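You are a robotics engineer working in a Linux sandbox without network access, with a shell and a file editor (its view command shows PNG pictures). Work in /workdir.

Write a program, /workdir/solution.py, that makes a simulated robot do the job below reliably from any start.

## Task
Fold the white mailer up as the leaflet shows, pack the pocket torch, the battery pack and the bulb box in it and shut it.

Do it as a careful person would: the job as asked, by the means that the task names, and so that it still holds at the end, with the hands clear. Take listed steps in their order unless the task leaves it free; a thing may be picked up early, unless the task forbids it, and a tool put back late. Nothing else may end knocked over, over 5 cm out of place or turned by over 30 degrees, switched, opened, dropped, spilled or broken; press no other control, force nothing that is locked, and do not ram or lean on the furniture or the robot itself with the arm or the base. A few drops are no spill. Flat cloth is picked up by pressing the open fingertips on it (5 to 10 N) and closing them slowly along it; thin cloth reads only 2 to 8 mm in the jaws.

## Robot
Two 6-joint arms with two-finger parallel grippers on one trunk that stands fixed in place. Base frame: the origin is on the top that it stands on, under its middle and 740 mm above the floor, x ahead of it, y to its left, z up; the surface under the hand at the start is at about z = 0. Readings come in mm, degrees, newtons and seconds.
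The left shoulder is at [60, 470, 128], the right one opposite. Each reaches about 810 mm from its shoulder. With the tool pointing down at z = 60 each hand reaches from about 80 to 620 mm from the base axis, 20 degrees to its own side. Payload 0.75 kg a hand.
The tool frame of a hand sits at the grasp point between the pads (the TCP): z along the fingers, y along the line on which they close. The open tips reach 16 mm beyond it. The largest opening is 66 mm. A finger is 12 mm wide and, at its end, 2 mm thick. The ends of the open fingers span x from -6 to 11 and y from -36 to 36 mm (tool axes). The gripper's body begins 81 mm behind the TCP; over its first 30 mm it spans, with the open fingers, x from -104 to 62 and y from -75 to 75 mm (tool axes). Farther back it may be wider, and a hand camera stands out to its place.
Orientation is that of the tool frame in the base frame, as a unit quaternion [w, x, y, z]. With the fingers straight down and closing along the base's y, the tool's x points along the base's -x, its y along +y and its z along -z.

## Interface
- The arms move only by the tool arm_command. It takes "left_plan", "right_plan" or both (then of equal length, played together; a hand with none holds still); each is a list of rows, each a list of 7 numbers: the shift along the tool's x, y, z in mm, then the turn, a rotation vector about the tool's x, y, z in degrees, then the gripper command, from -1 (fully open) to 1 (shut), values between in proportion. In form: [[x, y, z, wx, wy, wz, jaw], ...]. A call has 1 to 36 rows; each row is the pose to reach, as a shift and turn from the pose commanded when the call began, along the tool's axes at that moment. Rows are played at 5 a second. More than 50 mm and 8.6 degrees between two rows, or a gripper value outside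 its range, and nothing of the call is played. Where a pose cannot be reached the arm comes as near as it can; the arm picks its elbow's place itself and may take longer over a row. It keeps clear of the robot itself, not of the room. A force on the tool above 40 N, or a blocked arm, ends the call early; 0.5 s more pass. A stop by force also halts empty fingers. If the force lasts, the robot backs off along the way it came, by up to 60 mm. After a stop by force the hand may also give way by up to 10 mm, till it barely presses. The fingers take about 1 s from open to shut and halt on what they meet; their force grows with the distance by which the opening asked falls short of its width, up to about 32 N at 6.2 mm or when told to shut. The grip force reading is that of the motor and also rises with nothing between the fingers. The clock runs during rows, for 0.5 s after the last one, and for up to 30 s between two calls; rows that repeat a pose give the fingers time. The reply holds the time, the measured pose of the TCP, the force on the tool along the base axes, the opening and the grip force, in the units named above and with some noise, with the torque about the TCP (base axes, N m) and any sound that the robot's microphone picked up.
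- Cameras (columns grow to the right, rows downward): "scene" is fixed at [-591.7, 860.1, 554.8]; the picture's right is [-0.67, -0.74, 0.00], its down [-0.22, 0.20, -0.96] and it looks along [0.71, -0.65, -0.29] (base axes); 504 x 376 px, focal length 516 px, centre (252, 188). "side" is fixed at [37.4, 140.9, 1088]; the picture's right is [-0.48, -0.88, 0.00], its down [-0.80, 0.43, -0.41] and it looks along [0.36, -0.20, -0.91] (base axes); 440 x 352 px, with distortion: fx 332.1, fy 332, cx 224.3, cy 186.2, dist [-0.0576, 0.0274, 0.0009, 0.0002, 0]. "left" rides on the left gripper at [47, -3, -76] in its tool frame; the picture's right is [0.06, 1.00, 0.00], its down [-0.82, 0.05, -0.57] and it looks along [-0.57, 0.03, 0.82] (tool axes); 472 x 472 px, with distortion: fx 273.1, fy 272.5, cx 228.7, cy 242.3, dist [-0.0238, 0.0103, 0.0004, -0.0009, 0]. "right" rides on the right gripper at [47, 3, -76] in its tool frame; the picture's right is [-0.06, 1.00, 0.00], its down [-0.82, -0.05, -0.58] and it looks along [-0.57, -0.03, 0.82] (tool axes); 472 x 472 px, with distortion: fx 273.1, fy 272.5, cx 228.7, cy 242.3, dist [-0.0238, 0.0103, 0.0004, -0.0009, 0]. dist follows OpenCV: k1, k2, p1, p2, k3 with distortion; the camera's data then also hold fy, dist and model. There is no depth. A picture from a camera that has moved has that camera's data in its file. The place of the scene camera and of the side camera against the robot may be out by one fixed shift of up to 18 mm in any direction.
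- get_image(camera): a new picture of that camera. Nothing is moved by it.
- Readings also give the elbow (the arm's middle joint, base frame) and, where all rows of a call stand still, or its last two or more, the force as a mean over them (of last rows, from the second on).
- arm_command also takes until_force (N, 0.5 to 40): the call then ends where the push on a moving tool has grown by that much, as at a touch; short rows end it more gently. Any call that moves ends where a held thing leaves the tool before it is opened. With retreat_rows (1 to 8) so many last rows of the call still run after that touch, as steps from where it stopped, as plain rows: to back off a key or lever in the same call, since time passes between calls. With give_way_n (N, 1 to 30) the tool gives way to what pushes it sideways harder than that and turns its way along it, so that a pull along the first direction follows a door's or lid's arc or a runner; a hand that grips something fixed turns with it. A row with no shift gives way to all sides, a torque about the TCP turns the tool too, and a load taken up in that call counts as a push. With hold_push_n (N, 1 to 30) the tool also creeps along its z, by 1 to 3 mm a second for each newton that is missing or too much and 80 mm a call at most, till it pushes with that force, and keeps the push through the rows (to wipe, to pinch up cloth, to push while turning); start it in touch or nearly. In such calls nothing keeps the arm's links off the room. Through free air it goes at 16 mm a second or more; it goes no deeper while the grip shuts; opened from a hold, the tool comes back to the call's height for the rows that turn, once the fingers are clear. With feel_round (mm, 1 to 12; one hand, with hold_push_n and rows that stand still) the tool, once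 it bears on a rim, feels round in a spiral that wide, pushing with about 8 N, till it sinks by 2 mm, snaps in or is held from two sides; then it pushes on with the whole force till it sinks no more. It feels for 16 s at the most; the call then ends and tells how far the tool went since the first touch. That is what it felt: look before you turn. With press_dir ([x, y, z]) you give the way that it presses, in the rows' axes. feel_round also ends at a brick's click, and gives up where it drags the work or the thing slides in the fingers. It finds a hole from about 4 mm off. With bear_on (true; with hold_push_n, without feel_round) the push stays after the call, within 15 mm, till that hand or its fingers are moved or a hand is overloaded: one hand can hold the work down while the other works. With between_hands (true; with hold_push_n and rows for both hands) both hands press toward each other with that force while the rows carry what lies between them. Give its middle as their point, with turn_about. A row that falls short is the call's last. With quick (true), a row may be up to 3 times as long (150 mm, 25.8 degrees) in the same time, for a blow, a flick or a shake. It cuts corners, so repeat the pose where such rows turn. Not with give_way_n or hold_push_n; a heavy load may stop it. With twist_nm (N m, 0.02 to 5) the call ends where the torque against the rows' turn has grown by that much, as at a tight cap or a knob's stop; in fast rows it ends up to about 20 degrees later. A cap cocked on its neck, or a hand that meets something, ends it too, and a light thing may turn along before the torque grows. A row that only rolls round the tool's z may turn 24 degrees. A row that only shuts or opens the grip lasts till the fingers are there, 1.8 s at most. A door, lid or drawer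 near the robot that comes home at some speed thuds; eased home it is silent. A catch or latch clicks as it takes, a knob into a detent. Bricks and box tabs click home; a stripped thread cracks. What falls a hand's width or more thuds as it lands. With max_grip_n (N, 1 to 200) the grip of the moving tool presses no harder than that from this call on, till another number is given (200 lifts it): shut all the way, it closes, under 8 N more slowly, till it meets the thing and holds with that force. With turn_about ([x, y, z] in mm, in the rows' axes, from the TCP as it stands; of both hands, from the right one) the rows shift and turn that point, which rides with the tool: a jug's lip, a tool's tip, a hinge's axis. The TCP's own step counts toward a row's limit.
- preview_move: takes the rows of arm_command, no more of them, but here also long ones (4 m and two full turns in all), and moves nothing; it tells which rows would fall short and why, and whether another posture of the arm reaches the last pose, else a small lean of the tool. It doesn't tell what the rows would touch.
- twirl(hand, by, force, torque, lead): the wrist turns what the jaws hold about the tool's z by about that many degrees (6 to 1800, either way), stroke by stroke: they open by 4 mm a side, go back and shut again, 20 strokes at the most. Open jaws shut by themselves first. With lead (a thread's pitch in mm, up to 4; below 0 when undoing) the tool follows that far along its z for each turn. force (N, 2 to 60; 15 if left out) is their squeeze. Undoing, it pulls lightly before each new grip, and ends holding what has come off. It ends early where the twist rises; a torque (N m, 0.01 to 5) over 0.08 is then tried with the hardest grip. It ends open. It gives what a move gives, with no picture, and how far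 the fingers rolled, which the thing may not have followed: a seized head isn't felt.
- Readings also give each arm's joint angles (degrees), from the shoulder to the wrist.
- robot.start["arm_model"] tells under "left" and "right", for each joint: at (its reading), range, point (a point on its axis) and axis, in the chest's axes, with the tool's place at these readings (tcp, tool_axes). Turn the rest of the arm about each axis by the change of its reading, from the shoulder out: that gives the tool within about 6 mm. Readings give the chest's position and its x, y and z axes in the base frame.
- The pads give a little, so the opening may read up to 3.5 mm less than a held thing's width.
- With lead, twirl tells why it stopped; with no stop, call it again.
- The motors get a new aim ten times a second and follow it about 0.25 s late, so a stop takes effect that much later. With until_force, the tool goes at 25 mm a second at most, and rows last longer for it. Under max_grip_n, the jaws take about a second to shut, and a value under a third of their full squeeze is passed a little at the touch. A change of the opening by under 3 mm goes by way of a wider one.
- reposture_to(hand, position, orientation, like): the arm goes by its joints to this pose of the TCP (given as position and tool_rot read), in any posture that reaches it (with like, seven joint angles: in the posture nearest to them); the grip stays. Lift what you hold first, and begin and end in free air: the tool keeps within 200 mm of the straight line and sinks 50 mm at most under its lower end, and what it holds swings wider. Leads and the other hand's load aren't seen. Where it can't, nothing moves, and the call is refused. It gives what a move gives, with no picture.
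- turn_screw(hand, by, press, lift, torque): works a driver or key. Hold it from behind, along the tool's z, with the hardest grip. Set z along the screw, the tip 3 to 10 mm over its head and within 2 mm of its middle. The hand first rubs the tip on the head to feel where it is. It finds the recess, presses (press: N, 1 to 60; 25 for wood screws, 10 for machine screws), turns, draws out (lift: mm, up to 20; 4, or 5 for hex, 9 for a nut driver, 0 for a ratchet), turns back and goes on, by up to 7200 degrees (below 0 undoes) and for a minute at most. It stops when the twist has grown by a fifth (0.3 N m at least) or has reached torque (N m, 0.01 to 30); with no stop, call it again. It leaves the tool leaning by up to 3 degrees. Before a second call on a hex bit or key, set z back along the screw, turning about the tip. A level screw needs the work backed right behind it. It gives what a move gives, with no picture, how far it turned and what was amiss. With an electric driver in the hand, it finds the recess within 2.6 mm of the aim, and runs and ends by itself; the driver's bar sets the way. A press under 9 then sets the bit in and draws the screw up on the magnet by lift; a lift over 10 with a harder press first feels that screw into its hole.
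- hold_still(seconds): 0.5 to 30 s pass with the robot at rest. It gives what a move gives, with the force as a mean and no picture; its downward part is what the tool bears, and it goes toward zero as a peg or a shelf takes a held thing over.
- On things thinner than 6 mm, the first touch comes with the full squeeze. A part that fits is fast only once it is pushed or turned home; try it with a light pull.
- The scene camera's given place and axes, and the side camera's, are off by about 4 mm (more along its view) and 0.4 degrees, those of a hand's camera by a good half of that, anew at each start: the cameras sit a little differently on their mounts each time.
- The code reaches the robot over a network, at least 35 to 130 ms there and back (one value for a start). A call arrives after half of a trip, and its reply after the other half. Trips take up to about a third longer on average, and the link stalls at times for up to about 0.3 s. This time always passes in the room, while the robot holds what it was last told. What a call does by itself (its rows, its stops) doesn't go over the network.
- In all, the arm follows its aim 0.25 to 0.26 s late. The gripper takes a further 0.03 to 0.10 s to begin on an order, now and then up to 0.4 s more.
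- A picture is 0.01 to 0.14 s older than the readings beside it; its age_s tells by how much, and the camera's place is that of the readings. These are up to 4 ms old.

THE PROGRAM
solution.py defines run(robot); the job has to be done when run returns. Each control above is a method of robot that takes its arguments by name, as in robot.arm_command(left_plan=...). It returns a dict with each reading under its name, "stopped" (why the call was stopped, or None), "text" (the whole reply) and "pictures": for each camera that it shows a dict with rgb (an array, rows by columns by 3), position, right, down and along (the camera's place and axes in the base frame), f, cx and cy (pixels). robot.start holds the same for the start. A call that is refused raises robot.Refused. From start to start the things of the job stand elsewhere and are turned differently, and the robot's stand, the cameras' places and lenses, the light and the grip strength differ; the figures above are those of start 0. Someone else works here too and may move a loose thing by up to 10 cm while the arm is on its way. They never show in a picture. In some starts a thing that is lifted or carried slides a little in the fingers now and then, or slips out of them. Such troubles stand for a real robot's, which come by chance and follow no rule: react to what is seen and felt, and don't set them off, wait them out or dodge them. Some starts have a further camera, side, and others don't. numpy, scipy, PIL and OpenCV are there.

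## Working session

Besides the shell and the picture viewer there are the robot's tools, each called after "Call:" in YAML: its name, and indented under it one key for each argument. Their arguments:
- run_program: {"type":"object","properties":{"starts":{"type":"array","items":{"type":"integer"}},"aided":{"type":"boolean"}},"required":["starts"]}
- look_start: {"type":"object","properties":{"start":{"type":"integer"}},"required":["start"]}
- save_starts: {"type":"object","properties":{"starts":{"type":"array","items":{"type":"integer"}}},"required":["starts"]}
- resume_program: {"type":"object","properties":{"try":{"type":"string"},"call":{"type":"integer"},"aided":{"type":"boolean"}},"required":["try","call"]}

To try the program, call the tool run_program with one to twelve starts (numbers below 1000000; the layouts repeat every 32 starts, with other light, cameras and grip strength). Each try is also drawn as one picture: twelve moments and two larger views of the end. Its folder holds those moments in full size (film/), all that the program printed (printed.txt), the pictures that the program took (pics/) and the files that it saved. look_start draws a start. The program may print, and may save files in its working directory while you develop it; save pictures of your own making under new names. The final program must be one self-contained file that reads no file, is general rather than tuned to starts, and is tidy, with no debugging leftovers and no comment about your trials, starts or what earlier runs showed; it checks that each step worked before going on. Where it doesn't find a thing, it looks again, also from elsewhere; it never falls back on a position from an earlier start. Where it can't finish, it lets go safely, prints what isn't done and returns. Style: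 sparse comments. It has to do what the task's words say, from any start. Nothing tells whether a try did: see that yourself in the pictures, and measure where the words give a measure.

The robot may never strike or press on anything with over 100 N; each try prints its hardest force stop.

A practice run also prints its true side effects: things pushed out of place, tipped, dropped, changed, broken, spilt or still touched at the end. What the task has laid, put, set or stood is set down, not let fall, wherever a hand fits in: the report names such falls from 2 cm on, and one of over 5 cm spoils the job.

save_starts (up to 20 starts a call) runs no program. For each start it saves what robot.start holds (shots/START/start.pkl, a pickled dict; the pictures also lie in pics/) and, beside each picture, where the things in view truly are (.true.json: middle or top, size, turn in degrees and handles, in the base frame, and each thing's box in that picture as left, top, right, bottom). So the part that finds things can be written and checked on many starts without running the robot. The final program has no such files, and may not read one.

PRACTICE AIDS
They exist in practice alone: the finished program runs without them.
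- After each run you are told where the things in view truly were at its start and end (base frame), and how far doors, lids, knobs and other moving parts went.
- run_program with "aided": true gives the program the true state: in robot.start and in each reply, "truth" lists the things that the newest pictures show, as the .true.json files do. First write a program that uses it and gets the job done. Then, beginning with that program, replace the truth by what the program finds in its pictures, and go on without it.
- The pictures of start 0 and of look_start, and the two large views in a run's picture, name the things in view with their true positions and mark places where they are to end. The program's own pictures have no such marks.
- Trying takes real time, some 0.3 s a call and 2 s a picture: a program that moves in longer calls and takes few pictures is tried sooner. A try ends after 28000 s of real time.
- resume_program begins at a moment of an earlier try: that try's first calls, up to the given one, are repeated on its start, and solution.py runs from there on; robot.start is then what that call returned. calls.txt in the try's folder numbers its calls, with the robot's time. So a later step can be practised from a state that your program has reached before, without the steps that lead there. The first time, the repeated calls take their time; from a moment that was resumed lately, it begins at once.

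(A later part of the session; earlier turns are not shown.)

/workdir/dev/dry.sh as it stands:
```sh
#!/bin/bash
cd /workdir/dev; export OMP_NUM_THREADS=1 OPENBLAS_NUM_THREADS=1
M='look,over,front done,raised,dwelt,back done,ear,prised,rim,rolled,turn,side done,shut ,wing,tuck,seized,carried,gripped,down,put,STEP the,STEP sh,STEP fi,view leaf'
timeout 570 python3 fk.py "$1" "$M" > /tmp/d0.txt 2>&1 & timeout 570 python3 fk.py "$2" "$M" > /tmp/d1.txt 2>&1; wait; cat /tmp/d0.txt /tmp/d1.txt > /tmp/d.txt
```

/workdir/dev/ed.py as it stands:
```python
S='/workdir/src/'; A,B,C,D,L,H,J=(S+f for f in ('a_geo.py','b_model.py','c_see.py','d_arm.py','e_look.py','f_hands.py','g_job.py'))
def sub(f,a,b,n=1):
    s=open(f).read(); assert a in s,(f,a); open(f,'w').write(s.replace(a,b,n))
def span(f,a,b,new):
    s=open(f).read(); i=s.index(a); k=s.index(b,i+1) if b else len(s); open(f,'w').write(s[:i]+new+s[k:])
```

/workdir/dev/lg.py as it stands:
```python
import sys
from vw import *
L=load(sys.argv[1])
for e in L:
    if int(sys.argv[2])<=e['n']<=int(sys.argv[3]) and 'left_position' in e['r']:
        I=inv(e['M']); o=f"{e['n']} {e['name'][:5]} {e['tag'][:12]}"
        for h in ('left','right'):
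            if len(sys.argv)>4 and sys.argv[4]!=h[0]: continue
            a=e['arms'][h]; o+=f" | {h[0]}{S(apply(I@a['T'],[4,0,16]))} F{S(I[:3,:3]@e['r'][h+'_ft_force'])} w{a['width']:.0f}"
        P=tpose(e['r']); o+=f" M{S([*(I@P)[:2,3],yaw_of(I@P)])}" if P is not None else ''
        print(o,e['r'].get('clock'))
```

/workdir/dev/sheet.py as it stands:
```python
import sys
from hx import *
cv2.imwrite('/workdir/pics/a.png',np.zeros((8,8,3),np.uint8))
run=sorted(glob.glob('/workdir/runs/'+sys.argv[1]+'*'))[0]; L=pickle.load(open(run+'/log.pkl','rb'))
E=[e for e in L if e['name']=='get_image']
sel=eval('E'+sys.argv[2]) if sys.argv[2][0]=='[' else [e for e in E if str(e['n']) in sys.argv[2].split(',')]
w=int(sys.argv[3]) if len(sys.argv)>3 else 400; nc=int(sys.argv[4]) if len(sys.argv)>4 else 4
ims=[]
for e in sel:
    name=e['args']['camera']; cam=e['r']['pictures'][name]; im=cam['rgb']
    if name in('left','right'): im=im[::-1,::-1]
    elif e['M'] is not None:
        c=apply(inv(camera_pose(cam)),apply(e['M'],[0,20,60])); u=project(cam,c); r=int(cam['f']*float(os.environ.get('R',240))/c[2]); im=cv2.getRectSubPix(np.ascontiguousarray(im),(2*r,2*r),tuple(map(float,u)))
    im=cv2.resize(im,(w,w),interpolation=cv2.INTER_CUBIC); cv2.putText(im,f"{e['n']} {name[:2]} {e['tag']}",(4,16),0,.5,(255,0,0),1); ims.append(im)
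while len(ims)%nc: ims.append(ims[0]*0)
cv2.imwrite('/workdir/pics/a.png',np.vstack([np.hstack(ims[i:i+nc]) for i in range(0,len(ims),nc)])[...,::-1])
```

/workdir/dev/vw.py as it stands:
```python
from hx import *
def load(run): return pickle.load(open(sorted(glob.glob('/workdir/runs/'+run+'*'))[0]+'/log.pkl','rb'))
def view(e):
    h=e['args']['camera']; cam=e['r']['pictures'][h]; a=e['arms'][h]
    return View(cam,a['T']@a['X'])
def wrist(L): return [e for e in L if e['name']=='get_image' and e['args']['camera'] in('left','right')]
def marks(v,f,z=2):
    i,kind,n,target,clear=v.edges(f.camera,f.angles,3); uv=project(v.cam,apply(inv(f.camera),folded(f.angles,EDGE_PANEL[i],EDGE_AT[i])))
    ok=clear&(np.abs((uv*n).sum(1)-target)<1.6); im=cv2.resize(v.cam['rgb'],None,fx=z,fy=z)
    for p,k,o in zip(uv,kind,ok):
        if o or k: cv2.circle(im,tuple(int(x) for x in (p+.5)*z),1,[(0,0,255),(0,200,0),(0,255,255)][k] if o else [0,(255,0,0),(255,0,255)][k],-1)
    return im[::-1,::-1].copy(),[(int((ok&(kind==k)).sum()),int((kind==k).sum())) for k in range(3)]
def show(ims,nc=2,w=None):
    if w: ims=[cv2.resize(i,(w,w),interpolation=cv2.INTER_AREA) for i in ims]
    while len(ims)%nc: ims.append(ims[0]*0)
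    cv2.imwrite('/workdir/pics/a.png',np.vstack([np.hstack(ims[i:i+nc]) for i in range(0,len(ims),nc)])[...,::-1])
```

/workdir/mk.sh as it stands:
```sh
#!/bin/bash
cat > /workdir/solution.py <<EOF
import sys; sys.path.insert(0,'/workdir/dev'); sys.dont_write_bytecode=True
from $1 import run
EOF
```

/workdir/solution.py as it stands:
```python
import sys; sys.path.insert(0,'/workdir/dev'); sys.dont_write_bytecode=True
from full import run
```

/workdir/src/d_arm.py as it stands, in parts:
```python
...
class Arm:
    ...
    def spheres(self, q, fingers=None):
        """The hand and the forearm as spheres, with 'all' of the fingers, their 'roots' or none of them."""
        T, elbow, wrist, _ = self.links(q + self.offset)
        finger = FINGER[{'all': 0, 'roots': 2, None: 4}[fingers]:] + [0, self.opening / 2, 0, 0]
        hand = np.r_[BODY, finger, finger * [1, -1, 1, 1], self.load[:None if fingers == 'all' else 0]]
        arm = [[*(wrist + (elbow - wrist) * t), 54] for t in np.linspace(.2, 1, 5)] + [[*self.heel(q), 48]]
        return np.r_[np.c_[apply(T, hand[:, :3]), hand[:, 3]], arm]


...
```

```bash
cd /workdir; python3 - <<'E'
import sys; sys.path.insert(0,'dev')
from ed import *
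sub(D,"(elbow - wrist) * t), 54] for","(elbow - wrist) * t), 32 + 24 * t] for")
E
WHY=22 TOP=1 dev/dry.sh '[0]' '[17]'; grep -B1 "cost \(2[2-9]\|[3-9][0-9]\)\|close\|TROU" /tmp/d.txt | sed 's/np.[a-z]*64//g' | cut -c1-140; ./mk.sh full
cat > dev/sh.sh <<'E'
#!/bin/bash
for r in /workdir/runs/$1*; do echo == $r; sed 's/np.[a-z]*64//g' $r/dbg.txt | sed -n "/${2:-.}/,\$p" | grep -v "${3:-zzz}" | cut -c1-${W:-150}; done
E
```

```text
      0 fast 5 room 46 q5 46 clear 4 at 18/31 sph2 4 vs (-84,-30,60) q(36,2,126,3,51,34)
275 work 1 cost 27:
--
      1 fast 6 room 21 q5 56 clear 2 at 18/31 sph0 2 vs (84,-24,60) q(55,23,95,2,60,55)
316 work -1 cost 29:
--
      1 fast 6 room 22 q5 86 clear 4 at 5/6 sph2 4 vs (12,-54,66) q(52,46,46,21,104,-35)
367 work 90 cost 26:
--
      0 fast 4 room 31 q5 72 clear 6 at 5/6 sph9 6 vs (-54,42,222) q(59,35,61,3,86,58)
398 work 180 cost 27:
--
      0 fast 5 room 46 q5 46 clear 4 at 18/31 sph2 4 vs (-84,-30,60) q(36,2,126,3,51,34)
248 work 1 cost 27:
--
      1 fast 6 room 21 q5 56 clear 2 at 18/31 sph0 2 vs (84,-24,60) q(55,23,95,2,60,55)
289 work -1 cost 29:
--
      1 fast 6 room 22 q5 86 clear 4 at 5/6 sph2 4 vs (12,-54,66) q(52,46,46,21,104,-35)
340 work 90 cost 26:
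--
      0 fast 4 room 31 q5 72 clear 6 at 5/6 sph9 6 vs (-54,42,222) q(59,35,61,3,86,58)
371 work 180 cost 24:
```

Call:
run_program:
  starts: [0]
  aided: true

```text
start 0: the program ran to its end; ended at 304 s after 227 calls; force stops 0; side effects: none; picture: runs/047_start0/film.png
truly, at the start (base frame, mm): white mailer middle [230.0, -233.0, 2.0], turned -92.0 degrees; pocket torch middle [424.0, 51.0, 9.0], turned 81.0 degrees; white mailer inside top [234.0, -233.0, 3.0], turned -92.0 degrees; battery pack middle [329.0, -509.0, 8.0], turned -26.0 degrees; bulb box middle [358.0, -428.0, 8.0], turned 8.0 degrees; lens disc middle [408.0, 435.0, 9.0], turned -90.0 degrees; reflector cup middle [328.0, 435.0, 12.0], turned -90.0 degrees; driver block middle [503.0, 440.0, 13.0], turned -90.0 degrees; lens disc middle [408.0, 360.0, 9.0], turned -90.0 degrees; alloy thumb nut middle [483.0, 380.0, 9.0], turned 90.0 degrees; reflector cup middle [328.0, 360.0, 12.0], turned -90.0 degrees; lamp module middle [258.0, 435.0, 8.0], turned -90.0 degrees; lamp module middle [258.0, 360.0, 8.0], turned -90.0 degrees; lens disc middle [408.0, 285.0, 9.0], turned -90.0 degrees; alloy thumb nut middle [533.0, 335.0, 9.0], turned 90.0 degrees; reflector cup middle [328.0, 285.0, 12.0], turned -90.0 degrees
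truly, at the end (base frame, mm): white mailer middle [287.0, -203.0, 2.0], turned -22.0 degrees; pocket torch middle [490.0, 132.0, 9.0], turned 52.0 degrees; white mailer inside top [288.0, -200.0, 3.0], turned -22.0 degrees; battery pack middle [329.0, -509.0, 8.0], turned -26.0 degrees; bulb box middle [358.0, -428.0, 8.0], turned 8.0 degrees; reflector cup middle [328.0, 360.0, 12.0], turned -90.0 degrees; reflector cup middle [328.0, 435.0, 12.0], turned -90.0 degrees; lens disc middle [408.0, 360.0, 9.0], turned -90.0 degrees; lens disc middle [408.0, 435.0, 9.0], turned -90.0 degrees; white mailer right front ear middle [357.0, -320.0, 2.0], turned to 0.2 degrees (shut 90.0, open 0.0); lamp module middle [258.0, 360.0, 8.0], turned -90.0 degrees; lamp module middle [258.0, 435.0, 8.0], turned -90.0 degrees; reflector cup middle [328.0, 285.0, 12.0], turned -90.0 degrees; lens disc middle [408.0, 285.0, 9.0], turned -90.0 degrees; alloy thumb nut middle [483.0, 380.0, 9.0], turned 90.0 degrees; lamp module middle [258.0, 285.0, 8.0], turned -90.0 degrees
truly, parts that move: white mailer back wall turns from 90 (shut) to 0 (open) degrees: -0 at the start, -0 to 0.2 on the way, -0 at the end; white mailer right back ear turns from 90 (shut) to 0 (open) degrees: 0 at the start, 0 to 0.2 on the way, 0.2 at the end; white mailer right outer wall turns from 90 (shut) to 0 (open) degrees: -0 at the start, -0.1 to -0 on the way, -0 at the end; white mailer front wall turns from 90 (shut) to 0 (open) degrees: 0 at the start, 0 to 0.2 on the way, 0.2 at the end; white mailer lid turns from 90 (shut) to 0 (open) degrees: -0 at the start, -0 to -0 on the way, 0 at the end; white mailer left back ear turns from 90 (shut) to 0 (open) degrees: 0 at the start, 0 to 0.1 on the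 way, 0.1 at the end; white mailer right wall top turns from 90 (shut) to 0 (open) degrees: 0 at the start, -0.3 to 0.9 on the way, 0.9 at the end; white mailer left outer wall turns from 90 (shut) to 0 (open) degrees: -0 at the start, -0 to 0.1 on the way, 0.1 at the end
At laying the blank ready: stopped in row 4 (left hand): the held thing left the tool; the commanded pose is now the measured one
At laying the blank ready: the mailer is not where it was
At laying the blank ready: the mailer is not where it was
At laying the blank ready: the mailer is not where it was
Not done: laying the blank ready, the front wall, the back wall, the left ears, the right ears, the right wall, the left wall, packing, the left wing, the tuck flap, the right wing, shutting
```

```bash
cd /workdir; dev/sh.sh 047 'view steps' 'look.*00 :\|work' 
```

```text
== /workdir/runs/047_start0
 86 view steps [-13.7  76.4   0.    0.    0.   92.6 -57.   96.    0. ]: M(-1,-5,1)
 99 slid: M(12,0,2) r(5,60,4) e(5,6,1) F(9,-2,8)
104 view steps [  0.    0.    0.    0.    0.   91.5 -57.7 102.6   0. ]: M(-3,-4,0)
126 slid: M(-12,19,-20) r(193,-6,3) e(0,-5,0) F(-4,-12,12)
134 view steps [  0.    0.    0.    0.    0.   63.5 -76.5  97.2   0. ]: M(-4,-3,1)
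157 slid: M(-9,11,-25) r(103,-86,3) e(-3,-4,0) F(-11,-7,10)
165 view steps [  0.    0.    0.    0.    0.   21.8 -94.2  90.    0. ]: M(-5,-1,0)
174 TROUBLE the mailer is not where it was: M(-5,-1,0) l(-1,52,29) e(-1,-2,0) F(10,-9,0)
178 STEP laying the blank ready: M(-5,-1,0) r(107,-82,83) e(1,-1,1) F(-1,0,-4) clock 235
185 view steps [  0.    0.    0.    0.    0.   22.  -91.5  91.3   0. ]: M(-3,1,0)
194 TROUBLE the mailer is not where it was: M(-3,1,0) l(-1,52,29) e(-1,-2,-1) F(0,1,-2)
198 STEP laying the blank ready: M(-3,1,0) r(95,-90,80) e(0,1,0) F(0,0,-4) clock 263
205 view steps [  0.    0.    0.    0.    0.   22.  -91.5  91.    0. ]: M(-3,1,0)
214 TROUBLE the mailer is not where it was: M(-3,1,0) l(-2,53,26) e(-2,-1,-3) F(-1,2,1)
```

```bash
cd /workdir; dev/sh.sh 047 'STEP lay' | head -24;  dev/sh.sh 047 '165 view' | head -6; python3 dev/lg.py 047 113 128;  R=330 python3 dev/sheet.py 047 '112,120,173,174' 380 4
```

```text
== /workdir/runs/047_start0
 31 STEP laying the blank ready: M(-2,-5,1) r(165,107,299) e(1,1,2) F(-4,2,4) clock 40
 33 look 640 0.80 0.00 : M(-2,-4,1)
 44 item pocket torch: (343,2) err(0,5,0)
 49 gripped 15.8: M(-2,-4,1) l(-244,100,0) e(-2,1,-3) F(0,0,4)
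  50 !! stopped in row 4 (left hand): the held thing left the tool; the commanded pose is now the measured one
 51 TROUBLE stopped in row 4 (left hand): the held thing left the tool; the commanded pose is now the measured one: M(-2,-4,1) l(-244,100,42) e(0,0,0)
 57 STEP laying the blank ready: M(-2,-4,1) r(141,113,227) e(0,-1,-1) F(-1,-1,-4) clock 71
 63 look 606 0.85 0.00 : M(-1,-5,1)
 70 item pocket torch: (355,-4) err(-1,6,0)
 75 gripped 15.7: M(-1,-5,1) l(-236,113,1) e(-1,3,-3) F(2,1,3)
 83 down 16.0: M(-1,-5,1) l(-377,244,4) e(-2,0,0) F(1,2,2) poc(-377,238,11,145,1) bat(270,106,8,67,0) bul(188,132,8,101,0)
 86 item pocket torch: (495,130) err(-2,5,0)
 86 view steps [-13.7  76.4   0.    0.    0.   92.6 -57.   96.    0. ]: M(-1,-5,1)
 88 work 10 cost 1: M(-1,-5,1)
 92 look 43 0.28 0.00 : M(-1,-5,1)
 99 slid: M(12,0,2) r(5,60,4) e(5,6,1) F(9,-2,8)
104 look 523 0.93 0.00 : M(-3,-4,0)
104 view steps [  0.    0.    0.    0.    0.   91.5 -57.7 102.6   0. ]: M(-3,-4,0)
104 work 10 cost 3: M(-3,-4,0)
107 work hold ((0), (54), (-14.255484218180655)) 30 180 cost 5: M(-3,-4,0)
112 look 25 0.64 0.00 : M(-3,-4,0)
120 look 62 0.78 0.00 : M(-3,-3,1)
126 slid: M(-12,19,-20) r(193,-6,3) e(0,-5,0) F(-4,-12,12)
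== /workdir/runs/047_start0
165 view steps [  0.    0.    0.    0.    0.   21.8 -94.2  90.    0. ]: M(-5,-1,0)
165 work 1 cost 2: M(-5,-1,0)
168 work hold ((0), (54), (-79.15213980025342)) 30 180 cost 5: M(-5,-1,0)
173 look 58 0.04 0.00 : M(-5,-1,0)
174 TROUBLE the mailer is not where it was: M(-5,-1,0) l(-1,52,29) e(-1,-2,0) F(10,-9,0)
113 arm_c look 25 0.64 | l(2,52,11) F(1,1,2) w0 | r(191,0,24) F(1,0,2) w0 M(-3,-4,0) 148.2
114 arm_c look 25 0.64 | l(1,52,10) F(3,1,3) w0 | r(191,0,24) F(1,0,2) w0 M(-3,-4,0) 149.0
115 arm_c look 25 0.64 | l(1,52,8) F(-2,-1,2) w0 | r(191,0,24) F(1,0,1) w0 M(-3,-4,0) 150.0
116 arm_c look 25 0.64 | l(1,52,7) F(-1,0,4) w0 | r(191,0,24) F(1,0,1) w0 M(-3,-4,0) 150.9
117 arm_c look 25 0.64 | l(1,52,6) F(-9,-3,12) w0 | r(191,0,24) F(0,0,1) w0 M(-3,-4,0) 151.7
118 arm_c look 25 0.64 | l(1,52,6) F(-8,-4,12) w0 | r(188,1,27) F(1,-1,-4) w0 M(-3,-4,0) 152.8
119 arm_c look 25 0.64 | l(1,52,6) F(-7,-2,13) w0 | r(190,2,27) F(-2,3,0) w0 M(-3,-4,0) 153.8
121 arm_c look 62 0.78 | l(1,52,6) F(-7,-2,13) w0 | r(190,2,27) F(-3,4,-2) w0 M(-3,-3,1) 154.9
122 arm_c look 62 0.78 | l(1,52,6) F(-6,-2,12) w0 | r(190,0,3) F(-1,2,3) w0 M(-3,-3,1) 156.3
123 arm_c look 62 0.78 | l(1,52,6) F(-6,-2,12) w0 | r(190,0,3) F(1,1,8) w0 M(-3,-3,1) 157.2
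124 arm_c look 62 0.78 | l(1,52,6) F(-5,-2,13) w0 | r(190,0,3) F(1,1,13) w0 M(-3,-3,1) 158.0
125 arm_c look 62 0.78 | l(1,52,6) F(-6,-2,13) w0 | r(190,0,3) F(0,3,15) w0 M(-3,-3,1) 158.9
126 arm_c look 62 0.78 | l(-3,66,6) F(-3,1,14) w0 | r(174,156,3) F(6,-12,11) w0 M(18,21,28) 163.9
127 arm_c slid | l(1,51,31) F(11,-5,-2) w0 | r(193,-4,3) F(-3,-9,11) w0 M(-12,19,-19) 165.4
128 arm_c slid | l(1,51,32) F(11,-5,-2) w0 | r(194,-1,27) F(0,-1,-3) w0 M(-12,19,-19) 166.6
```

View /workdir/pics/a.png

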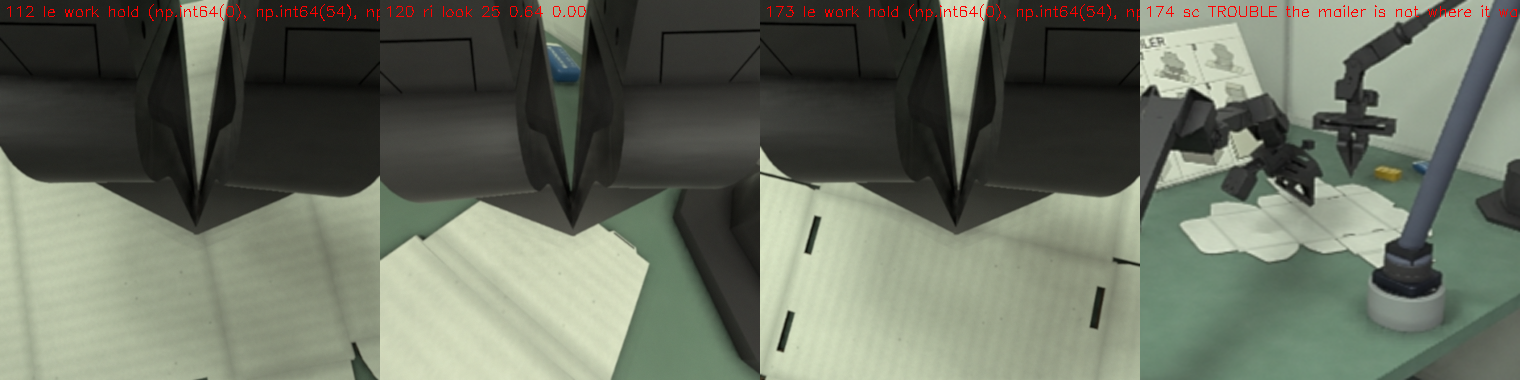

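```bash
cd /workdir; ls; wc -l src/*.py; cat src/a_geo.py src/b_model.py
```

```text
bak
dev
mk.sh
pics
rs.sh
runs
shots
solution.py
src
start0
tbl.py
tbl2.py
tbl3.py
  160 src/a_geo.py
  111 src/b_model.py
  203 src/c_see.py
  319 src/d_arm.py
  194 src/e_look.py
  230 src/f_hands.py
  368 src/g_job.py
 1585 total
"""Folds the white mailer, packs the torch, the battery pack and the bulb box, and shuts it."""
import itertools
import re

import cv2
import numpy as np
from scipy.ndimage import gaussian_filter, map_coordinates
from scipy.optimize import least_squares
from scipy.spatial import KDTree
from scipy.spatial.distance import cdist
from scipy.spatial.transform import Rotation

rad, deg, norm = np.radians, np.degrees, np.linalg.norm
EX, EY, EZ = np.eye(3)


class Trouble(Exception):
    pass


def need(condition, trouble):
    if not condition:
        raise Trouble(trouble)


# ---------------------------------------------------------------- geometry

def sin(a):
    return np.sin(rad(a))


def cos(a):
    return np.cos(rad(a))


def wrap(a):
    return (a + 180) % 360 - 180


def unit(v):
    return np.asarray(v, float) / norm(v)


def rot(v):
    return cv2.Rodrigues(rad(np.asarray(v, float)))[0]


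def rotvec(R):
    return deg(Rotation.from_matrix(R).as_rotvec())


def pose(R=None, p=(0, 0, 0)):
    T = np.eye(4)
    T[:3, 3] = p
    if R is not None:
        T[:3, :3] = R
    return T


def inv(T):
    return pose(T[:3, :3].T, -T[:3, :3].T @ T[:3, 3])


def apply(T, P):
    return np.asarray(P, float) @ T[:3, :3].T + T[:3, 3]


def about(point, turn):
    R = rot(turn)
    return pose(R, point - R @ point)


def planar(x, y, yaw):
    return pose(rot([0, 0, yaw]), (x, y, 0))


def back(T, distance):
    return T @ pose(None, -EZ * distance)


def yaw_of(T):
    return deg(np.arctan2(T[1, 0], T[0, 0]))


def raised(T, dz):
    return pose(None, (0, 0, dz)) @ T


def blend(A, B, t):
    return pose(A[:3, :3] @ rot(t * rotvec(A[:3, :3].T @ B[:3, :3])), A[:3, 3] + t * (B[:3, 3] - A[:3, 3]))


def delta(A, B):
    return np.r_[B[:3, 3] - A[:3, 3], rotvec(B[:3, :3] @ A[:3, :3].T)]


def nudge(T, d):
    return pose(rot(d[3:]) @ T[:3, :3], T[:3, 3] + d[:3])


def gap(A, B):
    d = delta(A, B)
    return norm(d[:3]), norm(d[3:])


def alike(A, B, mm=20, degrees=8):
    return np.all(np.less(gap(A, B), (mm, degrees)))


def grid(xs, ys):
    return np.stack(np.meshgrid(xs, ys, [0.], indexing='ij'), -1)[:, :, 0]


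def distance(A, B):
    """The least distance between two sets of spheres."""
    return (cdist(A[:, :3], B[:, :3]) - A[:, 3:] - B[:, 3]).min()


def axes(z, y):
    z = unit(z)
    y = unit(y - z * np.dot(y, z))
    return np.stack([np.cross(y, z), y, z], 1)


def aim(azimuth, tilt, roll=0):
    """Tool pointing down, tilted toward the azimuth, closing across it at roll 0."""
    return rot([0, 0, azimuth]) @ rot([0, 180 - tilt, 0]) @ rot([0, 0, roll])


def tool(R, point, opening=0, finger=0, reach=16):
    """Tool pose that puts a fingertip (finger = +1 or -1), or the middle between them, at the point."""
    return pose(R, point - R @ [4, finger * opening / 2, reach])


def read_pose(reply, hand):
    w, x, y, z = reply[hand + '_tool_rot']
    return pose(Rotation.from_quat([x, y, z, w]).as_matrix(), reply[hand + '_position'])


def camera_pose(cam):
    U, _, V = np.linalg.svd(np.stack([cam['right'], cam['down'], cam['along']], 1))
    return pose(U @ V, cam['position'])


def project(cam, P):
    z = np.maximum(P[..., 2], 1e-3)
    x, y = P[..., 0] / z, P[..., 1] / z
    k = cam.get('dist', np.zeros(5))
    r2 = np.minimum(x * x + y * y, 3)
    g = 1 + k[0] * r2 + k[1] * r2 ** 2 + k[4] * r2 ** 3
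    u = x * g + 2 * k[2] * x * y + k[3] * (r2 + 2 * x * x)
    v = y * g + k[2] * (r2 + 2 * y * y) + 2 * k[3] * x * y
    return np.stack([cam['f'] * u + cam['cx'], cam.get('fy', cam['f']) * v + cam['cy']], -1)


def sample(image, uv, order=1, outside=None):
    mode = dict(mode='nearest') if outside is None else dict(mode='constant', cval=outside)
    return map_coordinates(image, [uv[..., 1], uv[..., 0]], order=order, **mode)


# ---------------------------------------------------------------- the mailer
# Its frame: origin under the middle of the floor, y toward the lid; '+' and '-' are the ends along x.

CARD = 3.0


def mirrored(points):
    return [(-x, y) for x, y in points[::-1]]


def arc(x, y, r, a0, a1, n):
    return [(x + r * cos(a), y + r * sin(a)) for a in np.linspace(a0, a1, n)]


def make_panels():
    """name: (parent, a point of the crease, the way out across it, outline)"""
    corner = [(72, 217.2), *arc(50, 252, 22, 0, 90, 5)]
    panels = {
        'floor': (None, (0, 0), (1, 0), [(-88.3, -52.5), (88.3, -52.5), (88.3, 52.5), (-88.3, 52.5)]),
        'front': ('floor', (0, -52.5), (0, -1),
                  [(-85, -115), *arc(0, -115, 11, 180, 0, 7), (85, -115), (85, -52.5), (-85, -52.5)]),
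        'back': ('floor', (0, 52.5), (0, 1), [(-85, 52.5), (85, 52.5), (85, 115.5), (-85, 115.5)]),
        'lid': ('back', (0, 115.5), (0, 1), [(-77, 115.5), (77, 115.5), (77, 217.2), (-77, 217.2)]),
        'tuck': ('lid', (0, 217.2), (0, 1), corner + mirrored(corner))}
    ear = [(85, 56.3), (130, 56.3), (133, 59.5), (133, 97.3), (109, 111), (85, 113.2)]
    wing = [(77, 118.4), (86, 119.5), (97, 124.4), (109, 133.8), (120, 145.8), (130.8, 161), (130.8, 191), (77, 210.5)]
    ends = {
        'back ear': ('back', (85, 52.5), ear),
        'front ear': ('front', (85, -52.5), [(x, -y) for x, y in ear[::-1]]),
        'wing': ('lid', (77, 115.5), wing),
        'outer': ('floor', (88.3, 0), [(88.3, -53.2), (151.2, -53.2), (151.2, 53.2), (88.3, 53.2)]),
        'rim': ('outer', (151.2, 0), [(151.2, -49), (158.3, -49), (158.3, 49), (151.2, 49)]),
        'inner': ('rim', (158.3, 0), [(158.3, -49), (219, -46.3), (219, 46.3), (158.3, 49)])}
    for s, mark in ((1, '+'), (-1, '-')):
        for name, (parent, (x, y), outline) in ends.items():
            parent += mark if parent in ends else ''
            panels[name + mark] = (parent, (s * x, y), (s, 0), outline if s > 0 else mirrored(outline))
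    return {name: (parent, pose(axes(EZ, np.cross(EZ, [*way, 0])), (*point, CARD / 2)), np.array(outline, float))
            for name, (parent, point, way, outline) in panels.items()}


PANELS = make_panels()
SLOTS = [np.array([(-2.3, -11.5), (-2.3, 11.5), (2.3, 11.5), (2.3, -11.5)]) + (x, y)
         for x in (-81.7, 81.7) for y in (-27.6, 27.6)]
MARK = {1: '+', -1: '-'}


def panel_poses(angles):
    poses = {}
    for name, (parent, H, _) in PANELS.items():
        poses[name] = poses[parent] @ about(H[:3, 3], -angles.get(name, 0) * H[:3, 1]) if parent else np.eye(4)
    return poses


def crease(name, angles):
    """Frame on a crease: x runs on from the parent panel, y along the crease, z out of the parent's inner face."""
    parent, H, _ = PANELS[name]
    return panel_poses(angles)[parent] @ H


def inside(outline, xy):
    a, b = outline, np.roll(outline, -1, 0)
    x, y = xy[:, :1], xy[:, 1:2]
    with np.errstate(all='ignore'):
        cross = a[:, 0] + (y - a[:, 1]) * (b[:, 0] - a[:, 0]) / (b[:, 1] - a[:, 1])
        return (((a[:, 1] > y) != (b[:, 1] > y)) & (x < cross)).sum(1) % 2 == 1


def panel_edges():
    """Points along the panels' edges: panel number, place, outward normal and whether the edge is cut."""
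    rows = []
    for k, (name, (_, _, outline)) in enumerate(PANELS.items()):
        for ring in [outline] + (SLOTS if name == 'floor' else []):
            for a, b in zip(ring, np.roll(ring, -1, 0)):
                t, n = unit(b - a), max(1, int(norm(b - a) / 4))
                rows += [(k, *(a + (b - a) * (i + .5) / n), CARD / 2, t[1], -t[0], 0) for i in range(n)]
    rows = np.array(rows)
    probe = rows[:, 1:3] + rows[:, 4:6] / 2
    cut = ~np.any([inside(p[2], probe) for p in PANELS.values()], 0) | np.any([inside(s, probe) for s in SLOTS], 0)
    keep = cut | (np.arange(len(cut)) % 2 == 0)
    return rows[keep, 0].astype(int), rows[keep, 1:4], rows[keep, 4:], cut[keep]


def surface_grid():
    grid = np.mgrid[-216:217:12, -112:275:12].reshape(2, -1).T.astype(float)
    rows = np.array([(k, x, y, CARD / 2) for k, p in enumerate(PANELS.values()) for x, y in grid[inside(p[2], grid)]])
    return np.r_[rows[:, 0].astype(int), EDGE_PANEL[::2]], np.r_[rows[:, 1:], EDGE_AT[::2]]


EDGE_PANEL, EDGE_AT, EDGE_OUT, EDGE_CUT = panel_edges()
GRID_PANEL, GRID_AT = surface_grid()
FACES = len(GRID_AT) - len(EDGE_AT[::2])


def folded(angles, panel, points, w=1):
    T = np.array(list(panel_poses(angles).values()))[panel]
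    return np.einsum('nij,nj->ni', T[:, :3, :3], points) + w * T[:, :3, 3]


def hidden(angles, eye, points, panel):
    """Which points lie behind another panel as seen from the eye."""
    out = np.zeros(len(points), bool)
    for k, (name, T) in enumerate(panel_poses(angles).items()):
        e, p = apply(inv(T), eye) - EZ * CARD / 2, apply(inv(T), points) - EZ * CARD / 2
        with np.errstate(all='ignore'):
            t = e[2] / (e[2] - p[:, 2])
        near = (panel != k) & (t > 0) & ((1 - t) * norm(p - e, axis=1) > .5)
        out[near] |= inside(PANELS[name][2], (e + (p[near] - e) * t[near, None])[:, :2])
    return out
```

```bash
cd /workdir; cat src/c_see.py
```

```text
# ---------------------------------------------------------------- pictures

FINGER_OUTLINE = np.array([[19.8, 14.8, -29.7], [9, .25, 16.2], [-.7, -.35, 15.3], [-20.1, 6.05, -24.2]])
FACE, OUTLINE, FLUTES = range(3)
TORCH, BATTERY, BULB = 'pocket torch', 'battery pack', 'bulb box'
# size, length of the coloured part, 1 or -1 for a light or dark end, test on red and blue against green
ITEMS = {TORCH: ((87, 18, 18), 67, -1, lambda red, blue: (red > .4) & (blue > -.45)),
         BATTERY: ((52, 30, 16), 44, 1, lambda red, blue: (blue - red > .3) & (blue > .06)),
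         BULB: ((45, 26, 16), 45, 0, lambda red, blue: (blue < -.8) & (np.abs(red) < .45))}


def in_sight(eye, angles):
    """Marks that can be seen from the eye: number of the edge point, kind, offset from it and the way across."""
    P, out = folded(angles, EDGE_PANEL, EDGE_AT), folded(angles, EDGE_PANEL, EDGE_OUT, 0)
    up = folded(angles, EDGE_PANEL, np.tile(EZ, (len(P), 1)), 0)
    ray = (P - eye) / norm(P - eye, axis=1)[:, None]
    across = np.cross(ray, np.cross(up, out))
    across *= (np.sign((across * out).sum(1)) / (norm(across, axis=1) + 1e-9))[:, None]
    facing = -(ray * up).sum(1)
    half = CARD / 2 * np.where(EDGE_CUT, np.abs((across * up).sum(1)), 1)[:, None]
    offsets = np.array([np.sign(facing)[:, None] * up * CARD / 2, across * half, 0 * P])
    past = P + across * (half + 2.6) - eye
    ground = eye - past * (eye[2] / np.minimum(past[:, 2], -1e-3))[:, None]
    open_cut = EDGE_CUT & ~hidden(angles, eye, P + offsets[FACE] + out, EDGE_PANEL)
    kind, i = np.nonzero([open_cut & (np.abs(facing) > .15) & (up[:, 2] * facing > .15),
                          (norm(ground, axis=1) < 420) & ~hidden(angles, eye, ground, -1),
                          open_cut & ((ray * out).sum(1) < -.45)])
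    return i, kind, offsets[kind, i], across[i]


class View:
    """A picture with the camera's pose in the base frame."""

    def __init__(self, cam, C, posture=None, tints=(.03, .4)):
        self.cam, self.C, self.posture = cam, C, posture
        rgb = cam['rgb'].astype(np.float32)
        soft = cv2.GaussianBlur(rgb, (0, 0), 1)
        green = gaussian_filter(np.log((rgb[..., 1] + 8) / (rgb[..., 0] + 8)), .8)
        counts, levels = np.histogram(green[soft[..., 1] > np.maximum(60, soft[..., 2])], np.arange(*tints, .01))
        counts = gaussian_filter(counts.astype(float), 1.5)
        peaks = 1 + np.flatnonzero(counts[1:-1] > np.maximum(np.maximum(counts[2:], counts[:-2]), 1200))
        self.tint = levels[peaks[-1]] + .005 if len(peaks) else np.mean(tints)
        self.green = green - self.tint
        self.table = np.clip(1 + self.green / .15, 0, 1)
        light = np.percentile(np.r_[soft[..., 1][self.table > .7], 130], 70)
        block = np.ones((9, 9), np.uint8)
        dark = ((soft.max(2) < .6 * light) & (self.table < .55)).astype(np.uint8)
        self.robot = cv2.dilate(cv2.morphologyEx(dark, cv2.MORPH_OPEN, block), block)
        self.maps = -gaussian_filter(rgb[..., 0], .7) / 60, self.table * 1.3, np.clip(-self.green - .17, 0, .3) * 6
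        self.white = (1 - 2 * self.table) * (self.robot == 0)

    def under(self, image, points):
        """What the image holds where the points are seen, and 0 for those out of sight."""
        P = apply(inv(self.C), points)
        return sample(image, project(self.cam, P), 0, 0) * (P[..., 2] > .55 * norm(P, axis=-1))

    def onto(self, pixels, z):
        cam, eye = self.cam, self.C[:3, 3]
        K = np.array([[cam['f'], 0, cam['cx']], [0, cam.get('fy', cam['f']), cam['cy']], [0, 0, 1]])
        xy = cv2.undistortPoints(pixels.astype(float), K, np.array(cam.get('dist', np.zeros(5))))[:, 0]
        rays = np.c_[xy, np.ones(len(xy))] @ self.C[:3, :3].T
        return eye + rays * (z - eye[2]) / np.minimum(rays[:, 2:], -.05)

    def shadow(self, M, angles, corner, shape, cell):
        """The cells of a grid on the table that the mailer hides."""
        mask, eye = np.zeros(shape, np.float32), self.C[:3, 3]
        for (_, _, outline), T in zip(PANELS.values(), panel_poses(angles).values()):
            rays = apply(M @ T, np.c_[outline, np.full(len(outline), CARD / 2)]) - eye
            cells = ((eye - rays * eye[2] / np.minimum(rays[:, 2:], -10))[:, :2] - corner) / cell
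            cv2.fillPoly(mask, [cells[:, ::-1].round().astype(np.int32)], 1)
        return mask

    def locate(self, angles, near, span, turns):
        """Seeks the mailer's silhouette about a place; gives how well it fits at best, and where."""
        cell, half, best = 5, 320, (-1, near)
        steps = np.arange(-span - half, span + half + 1, cell)
        white = self.under(self.white, grid(near[0, 3] + steps, near[1, 3] + steps)).astype(np.float32)
        for turn in turns:
            M = near @ planar(0, 0, turn)
            mask = self.shadow(M, angles, M[:2, 3] - half, (2 * half // cell + 1,) * 2, cell)
            ring = cv2.dilate(mask, np.ones((11, 11))) - mask
            scores = cv2.matchTemplate(white, mask / max(1, mask.sum()) - ring / max(1, ring.sum()), cv2.TM_CCORR)
            i, k = np.unravel_index(scores.argmax(), scores.shape)
            best = max(best, (scores[i, k] / 2, planar(i * cell - span, k * cell - span, 0) @ M), key=lambda r: r[0])
        return best

    def find(self, name, floor=0):
        """The places of the patches that have an item's colour and size, each with its misfit."""
        (length, width, height), painted, end, colour = ITEMS[name]
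        r, g, b = np.moveaxis(np.log(self.cam['rgb'] + 8.), 2, 0)
        mask = cv2.morphologyEx(colour(r - g, b - g).astype(np.uint8), cv2.MORPH_CLOSE, np.ones((3, 3)))
        found, eye, z = [], self.C[:3, 3], floor + height / 2
        for contour in cv2.findContours(mask, cv2.RETR_EXTERNAL, cv2.CHAIN_APPROX_NONE)[0]:
            hull = cv2.convexHull(contour)
            if cv2.contourArea(contour) < max(30, .75 * cv2.contourArea(hull)):
                continue
            m = cv2.moments(self.onto(hull, z)[:, :2].astype(np.float32))
            centre = np.array([m['m10'] / m['m00'], m['m01'] / m['m00'], z])
            spread, ways = np.linalg.eigh(np.array([[m['mu20'], m['mu11']], [m['mu11'], m['mu02']]]) / m['m00'])
            ray, along = centre - eye, np.r_[ways[:, 1], 0]
            size = np.sqrt(12 * np.abs(spread)) + norm(ray) / self.cam['f']
            sides = .6 * height * np.abs(ray[:2] @ ways) / -ray[2]
            misfit = norm((size - sides) / (width, painted) - 1)
            ends = self.under(.7 * end * g - self.table, centre + np.outer([1, -1], along) * length / 2)
            along *= 1 if ends[0] >= ends[1] else -1
            if misfit < .3 and -ray[2] > .5 * norm(ray):
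                found.append((misfit, pose(axes(EZ, np.cross(EZ, along)), centre + along * (length - painted) / 2)))
        return found

    def edges(self, C, angles, reach):
        """Seeks each mark across its edge; gives point, kind, way across, place found and whether it is clear."""
        i, kind, offset, across = in_sight(C[:3, 3], angles)
        P = folded(angles, EDGE_PANEL[i], EDGE_AT[i])
        base, uv, ahead = (project(self.cam, apply(inv(C), P + d)) for d in (0, offset, offset + across))
        n = (ahead - uv) / (norm(ahead - uv, axis=1)[:, None] + 1e-9)
        ok = (apply(inv(C), P)[:, 2] > 20) & (sample(self.robot, uv, 0, 1) == 0)
        i, kind, base, uv, n = (a[ok] for a in (i, kind, base, uv, n))
        s = np.arange(-reach - 3.5, reach + 3.51, .5)
        line, beside = uv[:, None] + n[:, None] * s[:, None], n[:, None, ::-1] * [1.5, -1.5]
        profile = np.zeros(line.shape[:2])
        for k, image in enumerate(self.maps):
            profile[kind == k] = np.mean([sample(image, (line + d * beside)[kind == k]) for d in (-1, 0, 1)], 0)

        def at(d):
            return profile[:, 7 + d:len(s) - 7 + d]

        ridge = (at(-2) + at(0) + at(2)) / 3 - (at(-7) + at(7)) / 2
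        score = np.choose(kind[:, None], [at(2) - at(-2), (at(2) + at(4) - at(-2) - at(-4)) / 2, ridge])
        score *= sample(self.robot, line, 0, 1)[:, 7:-7] == 0
        s = s[7:-7]
        j = ((np.minimum(score, 1) + .2 * score) * (1 - .5 * (s / reach) ** 2)).argmax(1).clip(1, len(s) - 2)
        a, b, c = (score[np.arange(len(j)), j + k] for k in (-1, 0, 1))
        found = s[j] + .5 * np.clip((a - c) / (2 * (a - 2 * b + c) - 1e-6), -1, 1)
        return i, kind, n, (base * n).sum(1) + found, (b > .37) & (a > 0) & (c > 0)


class Fit:
    """Fits the mailer's place, the free creases (name: spread in degrees) and small camera errors to a view."""

    def __init__(self, view, M, angles, free=(), slide=(8, 8, 3), camera=(.8, .25), reaches=(16, 10, 6, 4, 3)):
        free = dict(free)
        spread = np.r_[slide, list(free.values()), np.repeat(camera, 3)]
        x = np.zeros(len(spread))

        def state(x):
            v = x * spread
            place = M @ planar(*v[:3])
            bent = {**angles, **{name: angles.get(name, 0) + d for name, d in zip(free, v[3:])}}
            return place, bent, nudge(inv(place) @ view.C, v[-6:])

        def errors(x):
            _, bent, C = state(x)
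            return (project(view.cam, apply(inv(C), folded(bent, EDGE_PANEL[i], EDGE_AT[i]))) * n).sum(1) - target

        for reach in reaches:
            _, bent, C = state(x)
            i, kind, n, target, clear = view.edges(C, bent, reach)
            for _ in range(3):
                r = errors(x)
                J = np.stack([(errors(x + 1e-3 * e) - r) * 1e3 for e in np.eye(len(x))], 1)
                weight = clear / (1 + (4 * r / reach) ** 2) * (2 / reach) ** 2 * np.where(kind == FACE, 1, .5)
                A = J.T @ (J * weight[:, None]) + np.eye(len(x))
                x = x - np.linalg.solve(A, J.T @ (weight * r) + x)
        self.M, self.angles, self.camera = state(x)
        self.covariance = np.linalg.inv(A) * np.outer(spread, spread)
        matched, sure = clear & (np.abs(errors(x)) < 1.6), kind == OUTLINE
        self.matched, self.share = matched.sum(), (matched & sure).sum() / max(1, sure.sum())
        P = apply(inv(self.camera), folded(self.angles, GRID_PANEL[:FACES], GRID_AT[:FACES]))
        under = view.under(view.white, apply(view.C, P))
        self.bare = (under < -.4).sum() / max(40, (under != 0).sum())
        self.score = (self.matched - (sure & ~matched).sum() / 3) * (1 - 2 * self.bare)
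        self.good = self.matched > 30 and self.share > .45 and self.bare < .12
        self.wrong = self.bare > .2 or (self.share < .25 and sure.sum() > 15)


def camera_shift(views, mount):
    """How far a hand's camera sits from its given place, from the outlines of the open fingers."""
    points, ways = [], []
    for side in (-1, 1):
        f = (FINGER_OUTLINE + [0, 33, 0]) * [1, side, 1]
        for k, parts in enumerate((np.linspace(.3, .93, 8), (.3, .5, .7), np.linspace(.07, .9, 8))):
            points += [f[k] + (f[k + 1] - f[k]) * t for t in parts]
            ways += [unit(f[k + 1] - f[k]) * side] * len(parts)
    points, shift = np.array(points), np.zeros(3)
    image = gaussian_filter(np.max([w.cam['rgb'][..., 1] for w in views], 0).astype(np.float32), .7)

    def pixels(P):
        return project(views[0].cam, apply(inv(mount), P))

    for reach in (22, 14, 8, 4, 3):
        uv = pixels(points - shift)
        t = pixels(points + ways - shift) - uv
        n = t[:, ::-1] * [-1, 1] / norm(t, axis=1)[:, None]
        s = np.arange(-reach - 1, reach + 1.01, .25)
        profile = sample(image, uv[:, None] + n[:, None] * s[:, None])
        step = (profile[:, 8:] - profile[:, :-8]) * np.sign(np.median(profile[:, -1] - profile[:, 0]))
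        step *= np.minimum(profile[:, 8:], profile[:, :-8]) < 110
        target, clear = (uv * n).sum(1) + s[4:-4][step.argmax(1)], step.max(1) > 20
        shift = least_squares(lambda d: np.r_[((pixels(points - d) * n).sum(1) - target) * clear, d / 2.5],
                              shift, loss='cauchy', f_scale=reach / 5).x
    return shift
```

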